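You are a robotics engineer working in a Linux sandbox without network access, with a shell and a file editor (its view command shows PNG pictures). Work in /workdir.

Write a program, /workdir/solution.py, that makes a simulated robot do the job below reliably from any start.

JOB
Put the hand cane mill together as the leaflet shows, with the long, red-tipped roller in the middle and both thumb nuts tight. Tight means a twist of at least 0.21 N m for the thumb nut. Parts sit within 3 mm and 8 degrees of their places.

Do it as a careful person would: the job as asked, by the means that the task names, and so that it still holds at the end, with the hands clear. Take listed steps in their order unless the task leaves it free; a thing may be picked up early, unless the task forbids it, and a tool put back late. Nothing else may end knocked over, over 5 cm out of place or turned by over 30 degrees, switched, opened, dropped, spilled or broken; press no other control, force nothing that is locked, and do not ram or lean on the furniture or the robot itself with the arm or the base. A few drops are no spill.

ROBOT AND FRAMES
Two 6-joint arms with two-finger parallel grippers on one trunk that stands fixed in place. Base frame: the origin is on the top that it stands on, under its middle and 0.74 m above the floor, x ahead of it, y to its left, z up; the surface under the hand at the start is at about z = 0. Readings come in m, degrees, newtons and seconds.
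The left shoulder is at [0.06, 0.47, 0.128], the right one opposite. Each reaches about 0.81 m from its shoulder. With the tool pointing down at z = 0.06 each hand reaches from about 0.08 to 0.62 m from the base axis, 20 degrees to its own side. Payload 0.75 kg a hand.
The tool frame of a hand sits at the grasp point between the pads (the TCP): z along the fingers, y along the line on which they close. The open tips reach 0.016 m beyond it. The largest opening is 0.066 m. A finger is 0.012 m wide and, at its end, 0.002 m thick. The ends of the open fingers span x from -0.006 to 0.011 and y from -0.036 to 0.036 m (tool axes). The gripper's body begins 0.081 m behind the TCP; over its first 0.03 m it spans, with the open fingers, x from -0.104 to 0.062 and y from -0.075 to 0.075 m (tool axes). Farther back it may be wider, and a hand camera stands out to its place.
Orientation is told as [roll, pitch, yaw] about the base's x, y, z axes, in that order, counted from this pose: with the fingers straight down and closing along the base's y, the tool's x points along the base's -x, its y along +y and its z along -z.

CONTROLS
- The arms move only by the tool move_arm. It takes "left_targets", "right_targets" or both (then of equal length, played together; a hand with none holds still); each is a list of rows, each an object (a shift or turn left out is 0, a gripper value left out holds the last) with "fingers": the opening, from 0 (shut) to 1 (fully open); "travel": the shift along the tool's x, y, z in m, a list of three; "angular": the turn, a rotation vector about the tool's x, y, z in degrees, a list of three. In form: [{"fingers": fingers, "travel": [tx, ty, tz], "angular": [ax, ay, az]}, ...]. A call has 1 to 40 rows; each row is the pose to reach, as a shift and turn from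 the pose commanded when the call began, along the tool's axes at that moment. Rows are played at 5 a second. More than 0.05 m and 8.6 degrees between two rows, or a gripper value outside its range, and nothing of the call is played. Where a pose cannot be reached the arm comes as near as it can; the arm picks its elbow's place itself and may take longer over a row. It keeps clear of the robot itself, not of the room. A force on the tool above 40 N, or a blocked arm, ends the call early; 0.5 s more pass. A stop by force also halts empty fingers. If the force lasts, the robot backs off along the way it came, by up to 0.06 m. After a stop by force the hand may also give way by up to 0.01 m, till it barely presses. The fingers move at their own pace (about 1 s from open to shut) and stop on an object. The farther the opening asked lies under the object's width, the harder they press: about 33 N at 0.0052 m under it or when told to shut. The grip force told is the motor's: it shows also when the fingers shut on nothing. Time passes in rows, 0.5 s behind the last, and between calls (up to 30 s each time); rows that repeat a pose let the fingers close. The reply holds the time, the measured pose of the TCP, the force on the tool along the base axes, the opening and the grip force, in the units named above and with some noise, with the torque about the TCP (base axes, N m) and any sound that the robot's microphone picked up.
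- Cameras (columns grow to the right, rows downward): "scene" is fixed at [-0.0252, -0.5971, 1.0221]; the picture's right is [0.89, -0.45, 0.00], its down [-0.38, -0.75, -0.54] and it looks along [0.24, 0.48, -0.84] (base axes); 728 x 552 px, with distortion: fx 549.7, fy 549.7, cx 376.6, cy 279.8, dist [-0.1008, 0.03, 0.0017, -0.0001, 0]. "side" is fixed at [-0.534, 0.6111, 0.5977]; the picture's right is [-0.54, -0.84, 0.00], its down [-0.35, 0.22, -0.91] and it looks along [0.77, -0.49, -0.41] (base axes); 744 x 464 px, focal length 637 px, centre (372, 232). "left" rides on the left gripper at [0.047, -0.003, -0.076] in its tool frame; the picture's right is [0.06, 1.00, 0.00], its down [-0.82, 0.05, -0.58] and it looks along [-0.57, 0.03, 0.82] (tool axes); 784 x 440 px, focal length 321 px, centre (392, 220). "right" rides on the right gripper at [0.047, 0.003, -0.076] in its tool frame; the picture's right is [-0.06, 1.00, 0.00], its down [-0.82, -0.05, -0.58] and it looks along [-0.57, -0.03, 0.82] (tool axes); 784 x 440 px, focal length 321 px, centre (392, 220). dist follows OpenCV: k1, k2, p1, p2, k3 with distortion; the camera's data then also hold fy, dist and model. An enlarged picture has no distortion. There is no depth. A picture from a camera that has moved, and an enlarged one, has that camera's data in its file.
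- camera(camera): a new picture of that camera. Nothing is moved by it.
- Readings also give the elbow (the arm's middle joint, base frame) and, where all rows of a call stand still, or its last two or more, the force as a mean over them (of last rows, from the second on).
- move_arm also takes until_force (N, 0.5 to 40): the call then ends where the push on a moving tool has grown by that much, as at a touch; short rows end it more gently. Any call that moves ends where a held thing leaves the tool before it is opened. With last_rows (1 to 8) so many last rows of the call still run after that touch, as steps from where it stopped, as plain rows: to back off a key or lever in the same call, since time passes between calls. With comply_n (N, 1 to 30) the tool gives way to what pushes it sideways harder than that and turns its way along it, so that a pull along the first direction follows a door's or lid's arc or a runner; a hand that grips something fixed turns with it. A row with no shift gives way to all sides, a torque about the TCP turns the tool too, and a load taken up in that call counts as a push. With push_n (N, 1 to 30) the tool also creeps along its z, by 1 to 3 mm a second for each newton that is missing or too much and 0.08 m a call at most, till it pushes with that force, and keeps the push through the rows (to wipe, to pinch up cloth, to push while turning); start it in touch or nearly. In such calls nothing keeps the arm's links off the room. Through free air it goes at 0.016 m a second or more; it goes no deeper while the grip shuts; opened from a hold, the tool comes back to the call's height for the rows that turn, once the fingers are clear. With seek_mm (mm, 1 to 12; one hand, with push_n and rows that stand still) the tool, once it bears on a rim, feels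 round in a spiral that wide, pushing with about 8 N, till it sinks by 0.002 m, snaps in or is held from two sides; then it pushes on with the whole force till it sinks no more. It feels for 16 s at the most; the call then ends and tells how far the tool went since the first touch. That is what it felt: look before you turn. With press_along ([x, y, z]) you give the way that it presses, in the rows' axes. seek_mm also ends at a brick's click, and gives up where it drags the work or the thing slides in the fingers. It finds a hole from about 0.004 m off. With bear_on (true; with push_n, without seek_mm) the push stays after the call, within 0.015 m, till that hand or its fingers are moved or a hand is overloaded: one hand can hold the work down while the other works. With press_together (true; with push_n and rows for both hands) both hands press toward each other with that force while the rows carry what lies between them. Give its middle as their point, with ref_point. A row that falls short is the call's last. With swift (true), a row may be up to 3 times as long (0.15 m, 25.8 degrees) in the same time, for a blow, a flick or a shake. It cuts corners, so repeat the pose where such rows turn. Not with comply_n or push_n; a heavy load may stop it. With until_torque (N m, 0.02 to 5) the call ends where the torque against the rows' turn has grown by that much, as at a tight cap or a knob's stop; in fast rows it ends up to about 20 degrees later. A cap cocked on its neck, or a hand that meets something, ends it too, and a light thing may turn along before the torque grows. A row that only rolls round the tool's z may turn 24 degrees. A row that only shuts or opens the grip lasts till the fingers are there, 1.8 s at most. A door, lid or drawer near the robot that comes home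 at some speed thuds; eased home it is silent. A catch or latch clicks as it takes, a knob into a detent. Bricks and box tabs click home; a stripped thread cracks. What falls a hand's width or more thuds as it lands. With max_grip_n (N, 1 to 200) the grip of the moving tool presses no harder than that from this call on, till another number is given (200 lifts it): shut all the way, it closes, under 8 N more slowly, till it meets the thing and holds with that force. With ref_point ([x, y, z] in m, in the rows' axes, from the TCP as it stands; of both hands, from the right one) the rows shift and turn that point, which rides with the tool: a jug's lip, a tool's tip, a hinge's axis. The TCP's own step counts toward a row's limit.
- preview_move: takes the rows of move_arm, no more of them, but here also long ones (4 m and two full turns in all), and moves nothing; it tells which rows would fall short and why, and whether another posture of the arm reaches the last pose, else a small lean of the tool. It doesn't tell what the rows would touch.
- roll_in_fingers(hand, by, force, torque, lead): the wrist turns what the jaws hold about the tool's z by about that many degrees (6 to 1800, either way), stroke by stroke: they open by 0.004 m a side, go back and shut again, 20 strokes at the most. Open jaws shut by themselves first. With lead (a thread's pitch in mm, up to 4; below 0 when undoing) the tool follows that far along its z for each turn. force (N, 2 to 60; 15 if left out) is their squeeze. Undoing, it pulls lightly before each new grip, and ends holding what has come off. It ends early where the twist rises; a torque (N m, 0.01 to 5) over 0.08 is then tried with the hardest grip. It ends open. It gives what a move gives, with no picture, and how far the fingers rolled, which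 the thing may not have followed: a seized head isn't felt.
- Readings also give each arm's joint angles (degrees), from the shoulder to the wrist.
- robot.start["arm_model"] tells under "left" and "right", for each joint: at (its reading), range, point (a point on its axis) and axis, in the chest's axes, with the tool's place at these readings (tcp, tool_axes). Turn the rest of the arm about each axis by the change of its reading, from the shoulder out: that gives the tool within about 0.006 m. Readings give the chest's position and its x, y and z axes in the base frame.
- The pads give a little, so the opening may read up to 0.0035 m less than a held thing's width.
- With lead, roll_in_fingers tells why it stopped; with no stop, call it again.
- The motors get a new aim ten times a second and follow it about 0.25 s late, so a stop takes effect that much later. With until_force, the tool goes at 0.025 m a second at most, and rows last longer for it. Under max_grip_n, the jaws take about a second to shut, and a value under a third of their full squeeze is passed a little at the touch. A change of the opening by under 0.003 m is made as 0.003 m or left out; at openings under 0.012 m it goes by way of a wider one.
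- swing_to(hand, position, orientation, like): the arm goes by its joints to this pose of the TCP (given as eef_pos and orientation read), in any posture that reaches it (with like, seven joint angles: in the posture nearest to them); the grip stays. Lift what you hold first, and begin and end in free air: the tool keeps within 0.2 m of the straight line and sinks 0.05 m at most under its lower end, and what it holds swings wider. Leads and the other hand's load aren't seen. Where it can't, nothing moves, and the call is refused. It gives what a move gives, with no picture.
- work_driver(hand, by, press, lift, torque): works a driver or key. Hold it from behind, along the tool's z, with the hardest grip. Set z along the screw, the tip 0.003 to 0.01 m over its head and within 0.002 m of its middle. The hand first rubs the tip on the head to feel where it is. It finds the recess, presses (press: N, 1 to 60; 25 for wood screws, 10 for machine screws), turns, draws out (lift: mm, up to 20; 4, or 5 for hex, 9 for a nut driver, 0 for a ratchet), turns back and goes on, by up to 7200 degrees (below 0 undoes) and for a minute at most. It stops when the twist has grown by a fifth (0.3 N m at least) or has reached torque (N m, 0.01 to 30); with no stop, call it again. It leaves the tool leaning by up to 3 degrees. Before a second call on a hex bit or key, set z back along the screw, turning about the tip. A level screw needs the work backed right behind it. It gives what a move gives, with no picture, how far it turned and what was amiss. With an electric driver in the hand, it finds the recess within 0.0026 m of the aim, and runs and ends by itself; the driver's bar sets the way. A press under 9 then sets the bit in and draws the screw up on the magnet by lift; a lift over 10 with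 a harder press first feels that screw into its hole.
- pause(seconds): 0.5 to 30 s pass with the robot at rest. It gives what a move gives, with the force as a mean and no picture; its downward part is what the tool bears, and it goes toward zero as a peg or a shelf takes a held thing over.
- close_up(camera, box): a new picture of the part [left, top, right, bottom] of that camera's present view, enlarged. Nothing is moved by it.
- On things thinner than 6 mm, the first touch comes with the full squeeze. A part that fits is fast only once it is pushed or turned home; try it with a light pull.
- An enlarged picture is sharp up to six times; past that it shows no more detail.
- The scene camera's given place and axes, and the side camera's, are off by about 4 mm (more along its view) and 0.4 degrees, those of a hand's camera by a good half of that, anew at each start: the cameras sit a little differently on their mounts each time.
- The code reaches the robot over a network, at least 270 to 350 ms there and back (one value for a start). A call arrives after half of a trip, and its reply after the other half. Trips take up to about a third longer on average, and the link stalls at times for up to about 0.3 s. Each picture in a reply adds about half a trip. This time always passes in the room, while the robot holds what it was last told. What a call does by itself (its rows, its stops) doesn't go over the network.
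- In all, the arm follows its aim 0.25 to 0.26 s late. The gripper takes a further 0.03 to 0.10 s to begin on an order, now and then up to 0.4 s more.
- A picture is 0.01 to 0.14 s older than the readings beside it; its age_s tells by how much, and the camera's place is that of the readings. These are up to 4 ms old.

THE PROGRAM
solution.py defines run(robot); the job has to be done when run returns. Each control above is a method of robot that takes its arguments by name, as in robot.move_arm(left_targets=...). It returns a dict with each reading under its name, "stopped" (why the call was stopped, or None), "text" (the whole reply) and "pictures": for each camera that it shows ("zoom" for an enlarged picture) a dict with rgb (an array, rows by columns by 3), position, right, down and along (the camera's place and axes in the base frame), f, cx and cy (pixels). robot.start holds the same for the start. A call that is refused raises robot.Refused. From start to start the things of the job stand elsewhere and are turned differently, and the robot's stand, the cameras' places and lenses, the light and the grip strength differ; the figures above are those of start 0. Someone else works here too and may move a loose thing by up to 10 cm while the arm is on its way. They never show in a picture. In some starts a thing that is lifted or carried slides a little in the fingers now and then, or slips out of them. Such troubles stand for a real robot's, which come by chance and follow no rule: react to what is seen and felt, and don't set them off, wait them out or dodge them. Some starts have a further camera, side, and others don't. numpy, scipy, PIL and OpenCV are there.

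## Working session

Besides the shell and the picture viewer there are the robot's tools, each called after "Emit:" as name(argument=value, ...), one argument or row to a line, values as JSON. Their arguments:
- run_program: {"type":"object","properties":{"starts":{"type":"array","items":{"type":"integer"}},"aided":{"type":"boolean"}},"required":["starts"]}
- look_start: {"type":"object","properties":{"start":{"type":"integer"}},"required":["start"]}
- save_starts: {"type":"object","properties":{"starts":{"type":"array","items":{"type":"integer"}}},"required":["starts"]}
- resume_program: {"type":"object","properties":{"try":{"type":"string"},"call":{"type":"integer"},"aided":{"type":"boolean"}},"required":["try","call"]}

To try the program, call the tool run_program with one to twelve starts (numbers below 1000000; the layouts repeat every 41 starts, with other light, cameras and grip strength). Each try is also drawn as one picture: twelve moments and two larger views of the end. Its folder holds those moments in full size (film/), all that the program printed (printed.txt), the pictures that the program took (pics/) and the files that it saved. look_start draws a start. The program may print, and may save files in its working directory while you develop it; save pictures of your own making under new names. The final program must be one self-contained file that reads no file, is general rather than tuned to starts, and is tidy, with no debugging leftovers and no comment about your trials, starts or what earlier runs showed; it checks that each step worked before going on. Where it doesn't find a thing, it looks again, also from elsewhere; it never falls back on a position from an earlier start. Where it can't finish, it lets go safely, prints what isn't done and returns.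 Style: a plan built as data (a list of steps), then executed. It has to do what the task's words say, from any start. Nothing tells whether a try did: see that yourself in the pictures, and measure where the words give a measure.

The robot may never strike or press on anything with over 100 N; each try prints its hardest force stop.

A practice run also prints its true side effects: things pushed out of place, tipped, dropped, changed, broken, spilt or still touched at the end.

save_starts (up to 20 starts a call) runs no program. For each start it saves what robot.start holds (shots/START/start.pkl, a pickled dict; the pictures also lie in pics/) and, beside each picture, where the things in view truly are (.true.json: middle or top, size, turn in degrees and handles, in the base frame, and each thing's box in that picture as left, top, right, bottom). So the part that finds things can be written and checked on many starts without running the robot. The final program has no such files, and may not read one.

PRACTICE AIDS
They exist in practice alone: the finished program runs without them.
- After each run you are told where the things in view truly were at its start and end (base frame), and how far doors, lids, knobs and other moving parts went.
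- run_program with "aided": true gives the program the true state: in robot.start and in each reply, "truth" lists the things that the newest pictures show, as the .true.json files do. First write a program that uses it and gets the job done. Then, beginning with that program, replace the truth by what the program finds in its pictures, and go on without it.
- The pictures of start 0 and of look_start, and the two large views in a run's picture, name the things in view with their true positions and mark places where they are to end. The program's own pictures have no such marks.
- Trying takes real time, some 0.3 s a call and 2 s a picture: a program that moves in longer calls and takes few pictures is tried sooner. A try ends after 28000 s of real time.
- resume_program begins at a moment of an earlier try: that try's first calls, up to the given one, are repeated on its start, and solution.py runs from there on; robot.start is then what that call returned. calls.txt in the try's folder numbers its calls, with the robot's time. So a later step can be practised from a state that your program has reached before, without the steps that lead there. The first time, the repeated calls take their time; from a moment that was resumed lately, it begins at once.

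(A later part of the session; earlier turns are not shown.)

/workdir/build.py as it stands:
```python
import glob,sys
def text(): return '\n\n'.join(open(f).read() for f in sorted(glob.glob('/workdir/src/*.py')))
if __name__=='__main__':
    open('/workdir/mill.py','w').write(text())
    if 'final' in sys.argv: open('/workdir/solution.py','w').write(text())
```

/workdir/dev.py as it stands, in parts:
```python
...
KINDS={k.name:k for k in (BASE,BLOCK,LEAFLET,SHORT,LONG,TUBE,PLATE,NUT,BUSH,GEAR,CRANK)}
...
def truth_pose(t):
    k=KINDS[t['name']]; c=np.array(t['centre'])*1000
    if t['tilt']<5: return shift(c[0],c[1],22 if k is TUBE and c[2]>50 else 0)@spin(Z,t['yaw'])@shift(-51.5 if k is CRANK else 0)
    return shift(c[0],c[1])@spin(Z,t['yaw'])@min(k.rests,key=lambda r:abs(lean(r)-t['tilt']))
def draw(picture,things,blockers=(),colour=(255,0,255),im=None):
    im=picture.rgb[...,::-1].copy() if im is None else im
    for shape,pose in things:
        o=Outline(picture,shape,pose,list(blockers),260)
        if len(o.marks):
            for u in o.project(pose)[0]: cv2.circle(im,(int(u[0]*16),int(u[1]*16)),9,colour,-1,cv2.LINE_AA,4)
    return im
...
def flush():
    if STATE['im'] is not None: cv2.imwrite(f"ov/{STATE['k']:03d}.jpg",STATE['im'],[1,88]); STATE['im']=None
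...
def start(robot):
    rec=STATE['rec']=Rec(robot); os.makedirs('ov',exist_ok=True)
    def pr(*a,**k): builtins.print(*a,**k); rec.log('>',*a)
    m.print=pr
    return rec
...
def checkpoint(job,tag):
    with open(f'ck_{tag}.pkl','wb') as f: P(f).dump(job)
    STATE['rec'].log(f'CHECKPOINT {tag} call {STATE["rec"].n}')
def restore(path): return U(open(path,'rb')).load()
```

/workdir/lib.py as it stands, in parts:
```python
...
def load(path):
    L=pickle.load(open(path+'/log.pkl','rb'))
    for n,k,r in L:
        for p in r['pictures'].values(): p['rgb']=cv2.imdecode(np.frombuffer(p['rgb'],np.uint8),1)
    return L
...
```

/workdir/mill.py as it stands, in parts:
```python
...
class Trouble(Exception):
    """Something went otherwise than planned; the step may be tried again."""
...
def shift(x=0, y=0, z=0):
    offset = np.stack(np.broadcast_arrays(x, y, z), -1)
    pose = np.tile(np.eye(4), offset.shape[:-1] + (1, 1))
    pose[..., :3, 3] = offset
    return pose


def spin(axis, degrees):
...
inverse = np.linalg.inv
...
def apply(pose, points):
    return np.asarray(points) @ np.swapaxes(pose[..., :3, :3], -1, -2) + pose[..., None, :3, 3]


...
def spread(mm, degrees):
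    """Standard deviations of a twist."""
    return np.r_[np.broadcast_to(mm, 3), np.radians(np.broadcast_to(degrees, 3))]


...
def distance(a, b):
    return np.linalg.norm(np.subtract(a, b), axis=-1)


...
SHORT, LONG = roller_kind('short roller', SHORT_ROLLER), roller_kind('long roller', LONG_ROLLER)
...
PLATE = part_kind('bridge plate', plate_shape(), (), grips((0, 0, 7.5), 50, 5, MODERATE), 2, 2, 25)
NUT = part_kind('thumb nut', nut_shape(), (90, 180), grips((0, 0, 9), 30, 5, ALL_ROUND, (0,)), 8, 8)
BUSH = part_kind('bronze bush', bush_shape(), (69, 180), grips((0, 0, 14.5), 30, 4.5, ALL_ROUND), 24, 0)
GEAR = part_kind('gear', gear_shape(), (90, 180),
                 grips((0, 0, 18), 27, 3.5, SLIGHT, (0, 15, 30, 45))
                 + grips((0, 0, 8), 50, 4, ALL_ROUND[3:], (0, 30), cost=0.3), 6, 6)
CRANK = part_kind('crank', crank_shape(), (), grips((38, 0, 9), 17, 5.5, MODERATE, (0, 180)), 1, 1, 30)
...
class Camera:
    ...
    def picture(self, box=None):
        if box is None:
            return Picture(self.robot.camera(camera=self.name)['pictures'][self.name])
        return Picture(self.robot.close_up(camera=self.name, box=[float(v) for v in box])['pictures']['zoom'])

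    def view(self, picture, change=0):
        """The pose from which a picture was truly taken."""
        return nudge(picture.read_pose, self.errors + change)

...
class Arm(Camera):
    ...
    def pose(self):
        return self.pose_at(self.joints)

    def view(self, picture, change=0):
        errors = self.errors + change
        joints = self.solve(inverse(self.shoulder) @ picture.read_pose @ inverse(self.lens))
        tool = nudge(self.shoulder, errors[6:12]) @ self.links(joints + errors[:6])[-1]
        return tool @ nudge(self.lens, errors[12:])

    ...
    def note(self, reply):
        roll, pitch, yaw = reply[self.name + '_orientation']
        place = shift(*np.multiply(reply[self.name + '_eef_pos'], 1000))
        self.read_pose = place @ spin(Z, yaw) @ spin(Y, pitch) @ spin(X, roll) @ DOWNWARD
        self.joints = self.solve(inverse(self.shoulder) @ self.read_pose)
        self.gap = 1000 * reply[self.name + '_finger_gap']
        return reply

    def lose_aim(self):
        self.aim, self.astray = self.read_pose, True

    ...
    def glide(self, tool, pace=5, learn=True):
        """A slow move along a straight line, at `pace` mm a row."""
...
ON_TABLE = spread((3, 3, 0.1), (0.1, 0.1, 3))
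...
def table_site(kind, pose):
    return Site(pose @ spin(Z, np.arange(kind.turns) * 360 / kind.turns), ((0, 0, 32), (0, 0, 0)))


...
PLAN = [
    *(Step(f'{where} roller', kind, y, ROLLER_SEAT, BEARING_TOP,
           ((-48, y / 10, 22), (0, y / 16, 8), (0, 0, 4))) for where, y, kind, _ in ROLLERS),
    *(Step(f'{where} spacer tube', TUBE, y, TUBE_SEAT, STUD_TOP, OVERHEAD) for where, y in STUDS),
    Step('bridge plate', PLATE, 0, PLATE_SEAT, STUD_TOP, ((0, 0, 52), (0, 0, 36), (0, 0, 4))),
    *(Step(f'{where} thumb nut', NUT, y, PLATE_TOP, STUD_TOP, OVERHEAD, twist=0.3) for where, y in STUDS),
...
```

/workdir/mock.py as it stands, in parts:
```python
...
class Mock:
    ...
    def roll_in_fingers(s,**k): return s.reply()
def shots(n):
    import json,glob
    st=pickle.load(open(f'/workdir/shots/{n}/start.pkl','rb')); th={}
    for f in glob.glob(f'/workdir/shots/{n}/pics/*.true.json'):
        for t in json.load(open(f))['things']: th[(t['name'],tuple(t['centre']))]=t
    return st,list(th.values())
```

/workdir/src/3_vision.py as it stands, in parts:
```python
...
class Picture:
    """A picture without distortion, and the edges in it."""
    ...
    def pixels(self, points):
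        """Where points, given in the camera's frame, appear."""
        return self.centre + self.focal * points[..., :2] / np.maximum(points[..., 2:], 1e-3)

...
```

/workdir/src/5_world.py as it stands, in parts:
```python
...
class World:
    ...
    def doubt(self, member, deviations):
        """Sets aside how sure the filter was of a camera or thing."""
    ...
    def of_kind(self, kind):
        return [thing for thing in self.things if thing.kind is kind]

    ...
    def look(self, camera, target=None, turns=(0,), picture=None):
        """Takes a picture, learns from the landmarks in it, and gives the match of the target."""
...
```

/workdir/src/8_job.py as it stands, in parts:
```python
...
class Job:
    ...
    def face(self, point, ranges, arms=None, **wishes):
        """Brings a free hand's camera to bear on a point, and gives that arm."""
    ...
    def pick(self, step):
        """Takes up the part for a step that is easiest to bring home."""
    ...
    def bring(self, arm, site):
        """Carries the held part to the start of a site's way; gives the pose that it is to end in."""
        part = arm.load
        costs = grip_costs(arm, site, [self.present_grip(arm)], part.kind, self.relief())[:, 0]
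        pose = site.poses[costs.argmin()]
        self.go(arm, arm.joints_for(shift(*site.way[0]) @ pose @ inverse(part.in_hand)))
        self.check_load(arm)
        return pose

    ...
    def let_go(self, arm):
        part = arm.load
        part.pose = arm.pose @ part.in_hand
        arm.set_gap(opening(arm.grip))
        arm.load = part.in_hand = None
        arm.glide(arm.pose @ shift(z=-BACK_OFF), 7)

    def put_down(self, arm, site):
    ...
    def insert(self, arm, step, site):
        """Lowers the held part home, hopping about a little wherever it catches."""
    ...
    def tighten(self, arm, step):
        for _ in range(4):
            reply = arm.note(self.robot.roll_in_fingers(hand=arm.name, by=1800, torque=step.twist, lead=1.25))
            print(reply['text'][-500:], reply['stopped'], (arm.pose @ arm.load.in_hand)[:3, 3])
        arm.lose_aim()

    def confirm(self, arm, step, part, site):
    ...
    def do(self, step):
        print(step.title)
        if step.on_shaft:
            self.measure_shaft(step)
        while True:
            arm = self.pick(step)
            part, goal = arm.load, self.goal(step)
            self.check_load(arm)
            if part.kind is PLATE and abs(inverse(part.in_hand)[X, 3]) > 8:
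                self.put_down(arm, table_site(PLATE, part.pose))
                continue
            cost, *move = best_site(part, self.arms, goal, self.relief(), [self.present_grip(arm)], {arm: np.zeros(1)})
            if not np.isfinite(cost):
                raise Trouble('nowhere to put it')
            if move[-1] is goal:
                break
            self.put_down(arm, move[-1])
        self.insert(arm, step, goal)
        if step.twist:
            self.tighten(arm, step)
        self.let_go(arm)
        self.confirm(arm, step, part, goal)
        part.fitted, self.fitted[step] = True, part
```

```bash
cd /workdir && grep -A1 "in hand\|camera" runs/022_start3/log.txt | tail -3; grep -B12 "in hand" runs/022_start3/log.txt | cut -c1-150; cat > solution.py <<'EOF'
import sys; sys.path.insert(0,'/workdir')
import dev
from dev import *
def run(robot):
    robot=dev.start(robot); robot.n=203
    try:
        job=restore('/workdir/runs/019_start3/ck_4.pkl')
        def tr(): return [t for t in robot.camera(camera='right')['truth'] if t['name']=='bridge plate'][0]
        for k in range(7):
            arm=job.pick(PLAN[5]); part=arm.load; t=tr()
            print(robot.last['t'],'tcp',arm.pose[:3,3],t['centre'],t['tilt'],arm.gap)
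            robot.pause(seconds=3); t=tr(); print('     ',t['centre'],t['tilt'])
            p=arm.pose; p[2,3]=18
            arm.glide(p,3,False); job.let_go(arm); part.pose=truth_pose(tr()); job.world.doubt(part,ON_TABLE)
    except Exception: traceback.print_exc(file=sys.stdout)
    flush()
EOF
```

```text
--
   >     in hand [-43.1    0.08   0.82] 8.260974937615629
215 move_arm t=561.2 r [396.5 -83.6 218.7] [ 0.9 -1.1 99.7] gap 49.9 grip 20.6 F [10.4, 10.5, 1.7]  
211 move_arm t=551.0 r [431.3 -46.9  20.4] [ 0.3 -1.6 99.4] gap 66.0 grip 0.1 F [-9.4, -11.3, -2.3]  
212 move_arm t=552.9 r [430.3 -45.9  20.5] [ 0.4 -1.6 99.4] gap 50.0 grip 21.0 F [3.7, 4.0, -0.1]  
213 move_arm t=555.7 r [430.8 -46.5  42.6] [ 0.7 -1.3 99. ] gap 49.9 grip 21.0 F [4.1, 3.5, -5.8]  
214 camera t=None right  
   bridge plate: sup 0.28 sur 3.1 len 1412 d [ 0.36  6.62  2.18 -2.11 -0.14 -1.75]
   bridge plate: sup 0.69 sur 1.5 len 1163 d [ 0.85 -0.45  2.   -0.53  0.96  0.8 ]
   bridge plate: sup 0.64 sur 4.4 len 1161 d [ 0.82 -3.93 10.83 -5.31  0.69  0.67]
   bridge plate: sup 0.49 sur 1.6 len 1385 d [ 0.46  0.17 -1.19  1.92  1.2   0.88]
   bridge plate: sup 0.68 sur 2.0 len 1158 d [ 0.7   1.03 -4.18  1.94  0.82  0.68]
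   bridge plate: sup 0.65 sur 5.0 len 1160 d [ 0.95 -3.68 11.39 -7.92  1.09  0.99]
   bridge plate: sup 0.69 sur 2.1 len 1163 d [ 0.88 -1.27  3.8  -3.02  1.06  0.91]
   base: sup 0.47 sur 0.4 len 142 d [ 0.1   0.06 -0.03  0.   -0.01 -0.02]
   >     in hand [-43.1    0.08   0.82] 8.260974937615629
```

Emit:
resume_program(
  try="019_start3",
  call=203,
  aided=true,
)

```text
start 3: the program ran to its end; ended at 741 s after 107 calls; force stops 0; side effects: none; picture: runs/023_start3/film.png
truly, at the start (base frame, m): bronze bush middle [0.337, 0.299, 0.009], turned -28.0 degrees; short roller middle [0.51, 0.262, 0.064], turned -41.0 degrees; gear middle [0.114, -0.116, 0.011], turned -138.0 degrees; bronze bush middle [0.1, -0.031, 0.009], turned 95.0 degrees; long roller middle [0.29, 0.158, 0.075], turned 177.0 degrees; gear middle [0.382, -0.231, 0.011], turned -100.0 degrees; bronze bush middle [0.191, 0.099, 0.009], turned 44.0 degrees; short roller middle [0.277, 0.445, 0.064], turned 122.0 degrees; gear middle [0.187, -0.405, 0.011], turned -5.0 degrees; spacer tube middle [0.425, 0.175, 0.062], turned -90.0 degrees; spacer tube middle [0.425, 0.125, 0.062], turned -90.0 degrees; bridge plate middle [0.434, -0.048, 0.006], turned -79.0 degrees; crank middle [0.194, -0.053, 0.037], turned 77.0 degrees; thumb nut middle [0.197, -0.198, 0.009], turned -109.0 degrees; thumb nut middle [0.46, -0.384, 0.009], turned -144.0 degrees; draining block middle [0.425, 0.265, 0.02], turned -90.0 degrees
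truly, at the end (base frame, m): bronze bush middle [0.337, 0.299, 0.009], turned -28.0 degrees; short roller middle [0.3, -0.1, 0.084], turned -102.0 degrees; gear middle [0.114, -0.116, 0.011], turned -138.0 degrees; bronze bush middle [0.1, -0.031, 0.009], turned 95.0 degrees; long roller middle [0.3, -0.05, 0.095], turned 166.0 degrees; gear middle [0.382, -0.231, 0.011], turned -100.0 degrees; bronze bush middle [0.191, 0.099, 0.009], turned 44.0 degrees; short roller middle [0.3, 0.0, 0.084], turned 48.0 degrees; gear middle [0.187, -0.405, 0.011], turned -5.0 degrees; spacer tube middle [0.3, 0.055, 0.07], turned -126.0 degrees; spacer tube middle [0.3, -0.155, 0.07], turned -120.0 degrees; bridge plate middle [0.429, -0.057, 0.006], turned -79.0 degrees; crank middle [0.194, -0.053, 0.037], turned 77.0 degrees; thumb nut middle [0.197, -0.198, 0.009], turned -109.0 degrees; thumb nut middle [0.46, -0.384, 0.009], turned -144.0 degrees; leaflet middle [0.621, -0.053, 0.133], turned -94.0 degrees
  picking with the right hand
555.1 tcp [432.62 -48.11  41.2 ] [0.433, -0.049, 0.027] 1 49.8
      [0.433, -0.049, 0.027] 1
  picking with the right hand
583.6 tcp [431.69 -50.33  40.38] [0.432, -0.051, 0.026] 1 49.8
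      [0.431, -0.051, 0.026] 1
  picking with the right hand
612.4 tcp [432.7  -50.43  42.45] [0.432, -0.052, 0.026] 1 49.8
      [0.432, -0.052, 0.026] 1
  picking with the right hand
640.9 tcp [431.42 -52.29  42.78] [0.432, -0.053, 0.03] 1 49.8
      [0.432, -0.053, 0.029] 1
  picking with the right hand
669.8 tcp [430.81 -54.28  43.31] [0.431, -0.054, 0.031] 1 49.8
      [0.43, -0.054, 0.031] 1
  picking with the right hand
698.7 tcp [429.9  -54.45  43.23] [0.43, -0.055, 0.03] 1 49.8
      [0.43, -0.055, 0.03] 1
  picking with the right hand
727.4 tcp [428.71 -55.71  42.03] [0.429, -0.057, 0.029] 1 49.8
      [0.429, -0.057, 0.029] 1
```

```bash
cd /workdir && python3 - <<'EOF'
p='/workdir/src/8_job.py'; s=open(p).read()
s=s.replace("""                self.put_down(arm, table_site(PLATE, part.pose))
""","""                arm.glide(shift(z=-25) @ arm.pose, 3, False)
                self.let_go(arm)
                part.pose = shift(*part.pose[:2, 3]) @ spin(Z, math.degrees(math.atan2(part.pose[Y, X], part.pose[X, X])))
                self.world.doubt(part, 2 * ON_TABLE)
                self.world.look(arm, part)
""")
s=s.replace("""        pose = site.poses[costs.argmin()]
""","""        if not np.isfinite(costs.min()):
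            raise Trouble('no way to put it there')
        pose = site.poses[costs.argmin()]
""")
s=s.replace("""        for _ in range(4):
            reply = arm.note(self.robot.roll_in_fingers(hand=arm.name, by=1800, torque=step.twist, lead=1.25))
            print(reply['text'][-500:], reply['stopped'], (arm.pose @ arm.load.in_hand)[:3, 3])
        arm.lose_aim()
""","""        raise Trouble('stop')
""")
open(p,'w').write(s)
EOF
python3 build.py
cat > solution.py <<'EOF'
import sys; sys.path.insert(0,'/workdir')
import dev
from dev import *
def run(robot):
    robot=dev.start(robot); robot.n=203
    try:
        job=restore('/workdir/runs/019_start3/ck_4.pkl')
        for i in range(5,7):
            job.do(PLAN[i]); checkpoint(job,i)
    except Exception: traceback.print_exc(file=sys.stdout)
    checkpoint(job,'end')
    flush()
EOF
```

```text
(no output)
```

Emit:
resume_program(
  try="019_start3",
  call=203,
)

```text
start 3: the program ran to its end; ended at 632 s after 39 calls; force stops 0; side effects: cm nut0 is still touched; picture: runs/024_start3/film.png
truly, at the start (base frame, m): bronze bush middle [0.337, 0.299, 0.009], turned -28.0 degrees; short roller middle [0.51, 0.262, 0.064], turned -41.0 degrees; gear middle [0.114, -0.116, 0.011], turned -138.0 degrees; bronze bush middle [0.1, -0.031, 0.009], turned 95.0 degrees; long roller middle [0.29, 0.158, 0.075], turned 177.0 degrees; gear middle [0.382, -0.231, 0.011], turned -100.0 degrees; bronze bush middle [0.191, 0.099, 0.009], turned 44.0 degrees; short roller middle [0.277, 0.445, 0.064], turned 122.0 degrees; gear middle [0.187, -0.405, 0.011], turned -5.0 degrees; spacer tube middle [0.425, 0.175, 0.062], turned -90.0 degrees; spacer tube middle [0.425, 0.125, 0.062],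 turned -90.0 degrees; bridge plate middle [0.434, -0.048, 0.006], turned -79.0 degrees; crank middle [0.194, -0.053, 0.037], turned 77.0 degrees; thumb nut middle [0.197, -0.198, 0.009], turned -109.0 degrees; thumb nut middle [0.46, -0.384, 0.009], turned -144.0 degrees; draining block middle [0.425, 0.265, 0.02], turned -90.0 degrees
truly, at the end (base frame, m): bronze bush middle [0.337, 0.299, 0.009], turned -28.0 degrees; short roller middle [0.3, -0.1, 0.084], turned -102.0 degrees; gear middle [0.114, -0.116, 0.011], turned -138.0 degrees; bronze bush middle [0.1, -0.031, 0.009], turned 95.0 degrees; long roller middle [0.3, -0.05, 0.095], turned 166.0 degrees; gear middle [0.382, -0.231, 0.011], turned -100.0 degrees; bronze bush middle [0.191, 0.099, 0.009], turned 44.0 degrees; short roller middle [0.3, 0.0, 0.084], turned 48.0 degrees; gear middle [0.187, -0.405, 0.011], turned -5.0 degrees; spacer tube middle [0.3, 0.055, 0.07], turned -126.0 degrees; spacer tube middle [0.3, -0.155, 0.07], turned -120.0 degrees; bridge plate middle [0.3, -0.049, 0.115], turned -90.0 degrees; crank middle [0.194, -0.053, 0.037], turned 77.0 degrees; thumb nut middle [0.419, -0.001, 0.046], turned -135.0 degrees; thumb nut middle [0.46, -0.384, 0.009], turned -144.0 degrees; leaflet middle [0.621, -0.053, 0.133], turned -94.0 degrees
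bridge plate
  picking with the right hand
    in hand [-0.31  0.31  0.79] 0.2588744992479235
    in hand [-0.51  0.3   0.67] 0.25773383948487094
    in hand [-0.56  0.42  0.69] 0.2586162843230966
    hop 0 aim 23.3 reached 25.0
    hop 0 aim 14.0 reached 15.0
    hop 0 aim 4.0 reached 6.2
    hop 0 aim -4.0 reached -0.1
    confirm 0.72 [ 0.6  0.7 -0.4] 0.2
left thumb nut
  picking with the right hand
    in hand [2.98 0.65 2.02] 5.3505136919486915
    in hand [-3.28  0.5  -0.5 ] 18.009158527063676
Traceback (most recent call last):
  File "solution.py", line 9, in run
    job.do(PLAN[i]); checkpoint(job,i)
    ~~~~~~^^^^^^^^^
  File "/workdir/mill.py", line 1405, in do
    self.put_down(arm, move[-1])
    ~~~~~~~~~~~~~^^^^^^^^^^^^^^^
  File "/workdir/mill.py", line 1334, in put_down
    self.carry(arm, shift(z=12) @ pose)
    ~~~~~~~~~~^^^^^^^^^^^^^^^^^^^^^^^^^
  File "/workdir/mill.py", line 1293, in carry
    arm.glide(pose @ inverse(arm.load.in_hand), pace, learn)
    ~~~~~~~~~^^^^^^^^^^^^^^^^^^^^^^^^^^^^^^^^^^^^^^^^^^^^^^^
  File "/workdir/mill.py", line 807, in glide
    raise Trouble(f'{self.name} arm cannot move straight there')
mill.Trouble: right arm cannot move straight there
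```

```bash
cd /workdir/runs/024_start3 && cut -c1-170 log.txt | tail -42 | grep -v "base:\|gear:\|roller:\|crank:\|tube:\|bush:\|plate:"; cat > /workdir/last.py <<'EOF'
import cv2,glob,numpy as np,sys
run=glob.glob(f'/workdir/runs/{sys.argv[1]}*')[0]; f=sorted(glob.glob(run+'/ov/*.jpg'),key=lambda x:int(x.split('/')[-1][:-4]))
a=sys.argv[2:]; crop=None
if a and ',' in a[-1]: crop=list(map(int,a.pop().split(',')))
f=f[int(a[0]):] if a and int(a[0])<0 else [f'{run}/ov/{int(k):03d}.jpg' for k in a]
print([x.split('/')[-1] for x in f]); ims=[cv2.imread(x) for x in f]
if crop: ims=[cv2.resize(i[crop[1]:crop[3],crop[0]:crop[2]],None,fx=2,fy=2,interpolation=cv2.INTER_CUBIC) for i in ims]
h=max(i.shape[0] for i in ims); w=max(i.shape[1] for i in ims); ims=[cv2.copyMakeBorder(i,0,h-i.shape[0],0,w-i.shape[1],0) for i in ims]
c=max(1,min(len(ims),1600//w))
while len(ims)%c: ims.append(0*ims[0])
cv2.imwrite('/workdir/tmp/v.jpg',np.vstack([np.hstack(ims[i:i+c]) for i in range(0,len(ims),c)]))
EOF
python3 /workdir/last.py 024 -3 280,40,510,260
```

```text
230 move_arm t=601.5 r [ 190.9 -203.6   75.3] [ 1.2 -7.9 69.2] gap 65.8 grip 0.0 F [0.0, 0.4, -2.4]  
231 move_arm t=602.9 r [ 191.  -203.4   75.5] [ 1.3 -7.9 69.2] gap 47.9 grip 0.0 F [-3.0, -2.4, -2.5]  
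232 camera t=None right  
   thumb nut: sup 0.57 sur 0.5 len 334 d [ 0.01  0.02  0.14  0.06 -0.06  0.05]
233 move_arm t=606.0 r [ 193.7 -199.8   43.7] [ 1.  -7.8 69. ] gap 47.9 grip 0.1 F [-0.3, 0.3, -4.0]  
234 move_arm t=608.2 r [ 193.8 -196.2   26.3] [ 1.  -7.9 69.4] gap 47.9 grip 0.1 F [-0.6, -0.5, -1.1]  
235 move_arm t=610.1 r [ 194.4 -196.7   20.9] [ 0.8 -7.9 69.1] gap 47.9 grip 0.1 F [-1.0, -3.1, -1.2]  
236 move_arm t=611.7 r [ 194.  -196.2   21. ] [ 1. -8. 69.] gap 31.0 grip 21.1 F [-0.7, -1.3, -0.3]  
237 move_arm t=614.6 r [ 193.9 -195.    53.6] [ 1.  -8.2 69.3] gap 31.0 grip 21.1 F [1.5, 7.1, -0.2]  
238 camera t=None right  
   thumb nut: sup 0.43 sur 1.3 len 452 d [ 0.44 -0.22  2.64 -1.77 -0.64 -0.33]
   thumb nut: sup 0.46 sur 0.9 len 379 d [ 0.42 -0.74  2.37 -0.07  0.02 -0.37]
   thumb nut: sup 0.44 sur 1.3 len 446 d [ 0.45 -0.67  0.11  2.19 -2.03  1.48]
   thumb nut: sup 0.46 sur 2.4 len 379 d [ 0.55 -1.4   6.7  -0.06 -0.03 -0.31]
   thumb nut: sup 0.40 sur 1.6 len 449 d [ 0.25 -1.29  3.06  2.24  1.25 -0.36]
   thumb nut: sup 0.43 sur 1.8 len 444 d [ 0.51 -0.08 -3.6   1.91 -1.64  1.49]
   thumb nut: sup 0.46 sur 0.8 len 379 d [ 0.29 -0.07 -1.96 -0.11  0.01 -0.37]
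   >     in hand [2.98 0.65 2.02] 5.3505136919486915
239 move_arm t=622.0 r [ 191.8 -195.5  179. ] [ 1.3 -8.3 69.8] gap 31.0 grip 21.0 F [1.2, -1.4, -1.5]  
240 move_arm t=627.3 r [415.9  -1.9 238.8] [  5.9 -27.7  42.5] gap 31.0 grip 21.2 F [6.2, 8.4, 5.5]  
241 move_arm t=631.0 r [416.8  -0.4  58.2] [ 2.3 -6.2 43.8] gap 31.0 grip 21.0 F [5.7, 5.8, 1.6]  
242 camera t=None right  
   thumb nut: sup 0.43 sur 1.3 len 441 d [ 0.01  0.2   2.33 -1.85 -1.15  0.32]
   thumb nut: sup 0.47 sur 1.0 len 379 d [-0.02 -0.73  2.79 -0.79  0.32 -0.24]
   thumb nut: sup 0.44 sur 1.0 len 444 d [-0.11 -0.88  1.16  0.93 -1.3   0.06]
   thumb nut: sup 0.43 sur 1.5 len 441 d [-0.14 -0.53 -2.62  2.53 -1.43  0.61]
   thumb nut: sup 0.47 sur 2.5 len 379 d [ 0.08 -1.4   7.15 -0.76  0.38 -0.32]
   thumb nut: sup 0.47 sur 1.2 len 379 d [-0.16  1.08 -3.14 -0.81  0.35 -0.28]
   thumb nut: sup 0.51 sur 1.1 len 377 d [-0.17 -0.89  0.57  3.08  0.16 -0.58]
   >     in hand [-3.28  0.5  -0.5 ] 18.009158527063676
   CHECKPOINT end call 242
['232.jpg', '238.jpg', '242.jpg']
```

View /workdir/tmp/v.jpg

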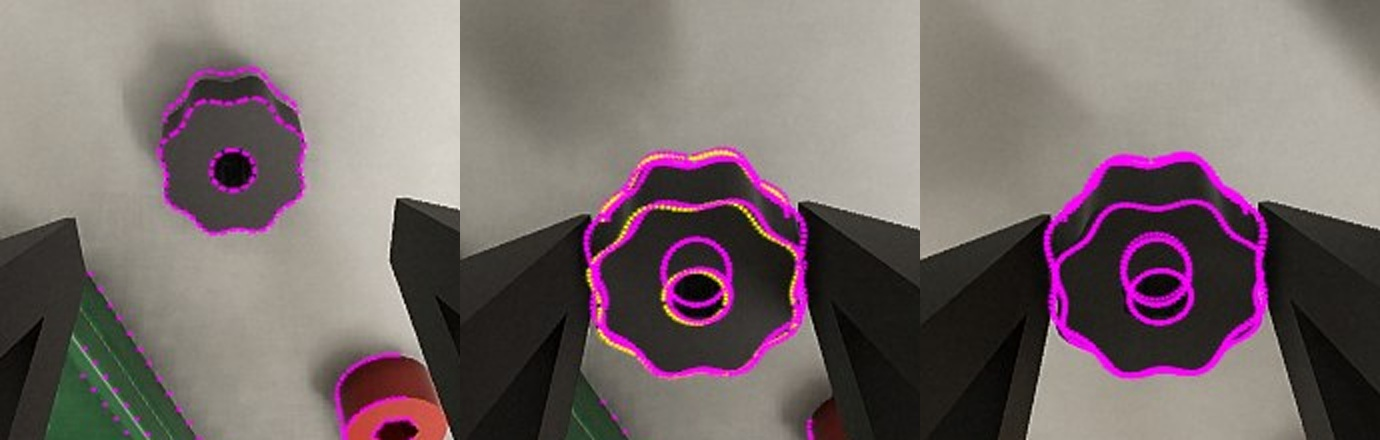

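```bash
cd /workdir && grep CHECKPOINT runs/024_start3/log.txt; python3 -c "
from mock import *
st,th=shots(3)
for t in th: print(t['name'],t['size'])" | sort -u; cat > solution.py <<'EOF'
import sys; sys.path.insert(0,'/workdir')
import dev
from dev import *
def run(robot):
    robot=dev.start(robot); robot.n=227
    out=[]
    try:
        job=restore('/workdir/runs/024_start3/ck_5.pkl'); w=job.world
        def near(kind,x,y): return min(w.of_kind(kind),key=lambda t:distance(t.pose[:2,3],(x,y)))
        targets=[(near(NUT,460,-384),(0,0,9),24),(near(GEAR,382,-231),(0,0,11),33),(near(CRANK,194,-53),(0,0,9),24),(near(CRANK,194,-53),(95,0,36),50),(near(BUSH,337,299),(0,0,9),24),(near(LONG,300,-50),(0,0,125),36)]
        for part,pt,r in targets:
            for slant,heading in ((5,0),(25,90),(45,-60),(40,30)):
                P=apply(part.pose,pt)[0]
                try: arm=job.face(P,(130,170,210),slant=slant,heading=heading)
                except Trouble as e: print(e); continue
                if part.kind is LONG: w.doubt(part,spread((.2,.2,.3),(1,1,5)))
                pic=arm.picture(); w.look(arm,part,picture=pic,turns=range(0,60,12) if part.kind is LONG else (0,))
                c=apply(inverse(arm.view(pic)),P); u=pic.pixels(c)[0]; h=r*pic.focal/c[0,2]
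                d=robot.close_up(camera=arm.name,box=[float(v) for v in (max(0,u[0]-1.78*h),max(0,u[1]-h),u[0]+1.78*h,u[1]+h)])['pictures']['zoom']
                out.append((part.kind.name,dict(d),arm.view(Picture(d)),part.pose.copy()))
    except Exception: traceback.print_exc(file=sys.stdout)
    pickle.dump(out,open('geo.pkl','wb'))
    flush()
EOF
```

```text
   CHECKPOINT 5 call 228
   CHECKPOINT end call 242
bridge plate [0.25, 0.05, 0.012]
bronze bush [0.03, 0.029, 0.018]
crank [0.133, 0.03, 0.073]
draining block [0.33, 0.07, 0.04]
gear [0.049, 0.049, 0.022]
long roller [0.048, 0.048, 0.15]
short roller [0.048, 0.048, 0.128]
spacer tube [0.02, 0.02, 0.079]
thumb nut [0.032, 0.032, 0.017]
```

```bash
cd /workdir && sed -i 's/robot.n=227/robot.n=228/' solution.py
```

```text
(no output)
```

Emit:
resume_program(
  try="024_start3",
  call=228,
)

```text
start 3: the program ran to its end; ended at 854 s after 96 calls; force stops 0; side effects: none; picture: runs/025_start3/film.png
truly, at the start (base frame, m): bronze bush middle [0.337, 0.299, 0.009], turned -28.0 degrees; short roller middle [0.51, 0.262, 0.064], turned -41.0 degrees; gear middle [0.114, -0.116, 0.011], turned -138.0 degrees; bronze bush middle [0.1, -0.031, 0.009], turned 95.0 degrees; long roller middle [0.29, 0.158, 0.075], turned 177.0 degrees; gear middle [0.382, -0.231, 0.011], turned -100.0 degrees; bronze bush middle [0.191, 0.099, 0.009], turned 44.0 degrees; short roller middle [0.277, 0.445, 0.064], turned 122.0 degrees; gear middle [0.187, -0.405, 0.011], turned -5.0 degrees; spacer tube middle [0.425, 0.175, 0.062], turned -90.0 degrees; spacer tube middle [0.425, 0.125, 0.062], turned -90.0 degrees; bridge plate middle [0.434, -0.048, 0.006], turned -79.0 degrees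; crank middle [0.194, -0.053, 0.037], turned 77.0 degrees; thumb nut middle [0.197, -0.198, 0.009], turned -109.0 degrees; thumb nut middle [0.46, -0.384, 0.009], turned -144.0 degrees; draining block middle [0.425, 0.265, 0.02], turned -90.0 degrees
truly, at the end (base frame, m): bronze bush middle [0.337, 0.299, 0.009], turned -28.0 degrees; short roller middle [0.3, -0.1, 0.084], turned -102.0 degrees; gear middle [0.114, -0.116, 0.011], turned -138.0 degrees; bronze bush middle [0.1, -0.031, 0.009], turned 95.0 degrees; long roller middle [0.3, -0.05, 0.095], turned 166.0 degrees; bronze bush middle [0.191, 0.099, 0.009], turned 44.0 degrees; short roller middle [0.3, 0.0, 0.084], turned 48.0 degrees; gear middle [0.187, -0.405, 0.011], turned -5.0 degrees; spacer tube middle [0.3, 0.055, 0.07], turned -126.0 degrees; bridge plate middle [0.3, -0.049, 0.115], turned -90.0 degrees; crank middle [0.194, -0.053, 0.037], turned 77.0 degrees; thumb nut middle [0.197, -0.198, 0.009], turned -109.0 degrees; thumb nut middle [0.457, -0.325, 0.009], turned -153.0 degrees; leaflet middle [0.621, -0.053, 0.133], turned -94.0 degrees; draining block middle [0.425, 0.265, 0.02], turned -90.0 degrees
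```

```bash
cd /workdir && cat > tmp/g1.py <<'EOF'
import sys; sys.path.insert(0,'/workdir')
from dev import *
D=pickle.load(open('/workdir/runs/025_start3/geo.pkl','rb')); ims=[]
for name,d,view,pose in D:
    p=Picture(d); k=KINDS[name]
    im=(255*(p.rgb[...,::-1]/255.)**.7).astype(np.uint8).copy()
    im=draw(p,[(k.shape,inverse(view)@pose)],im=im)
    ims.append(im[:,152:632])
for j in range(0,len(ims),8): cv2.imwrite(f'/workdir/tmp/g{j//8}.jpg',np.vstack([np.hstack(ims[i:i+4]) for i in range(j,min(len(ims),j+8),4)]))
print(len(ims))
EOF
python3 tmp/g1.py
```

```text
24
```

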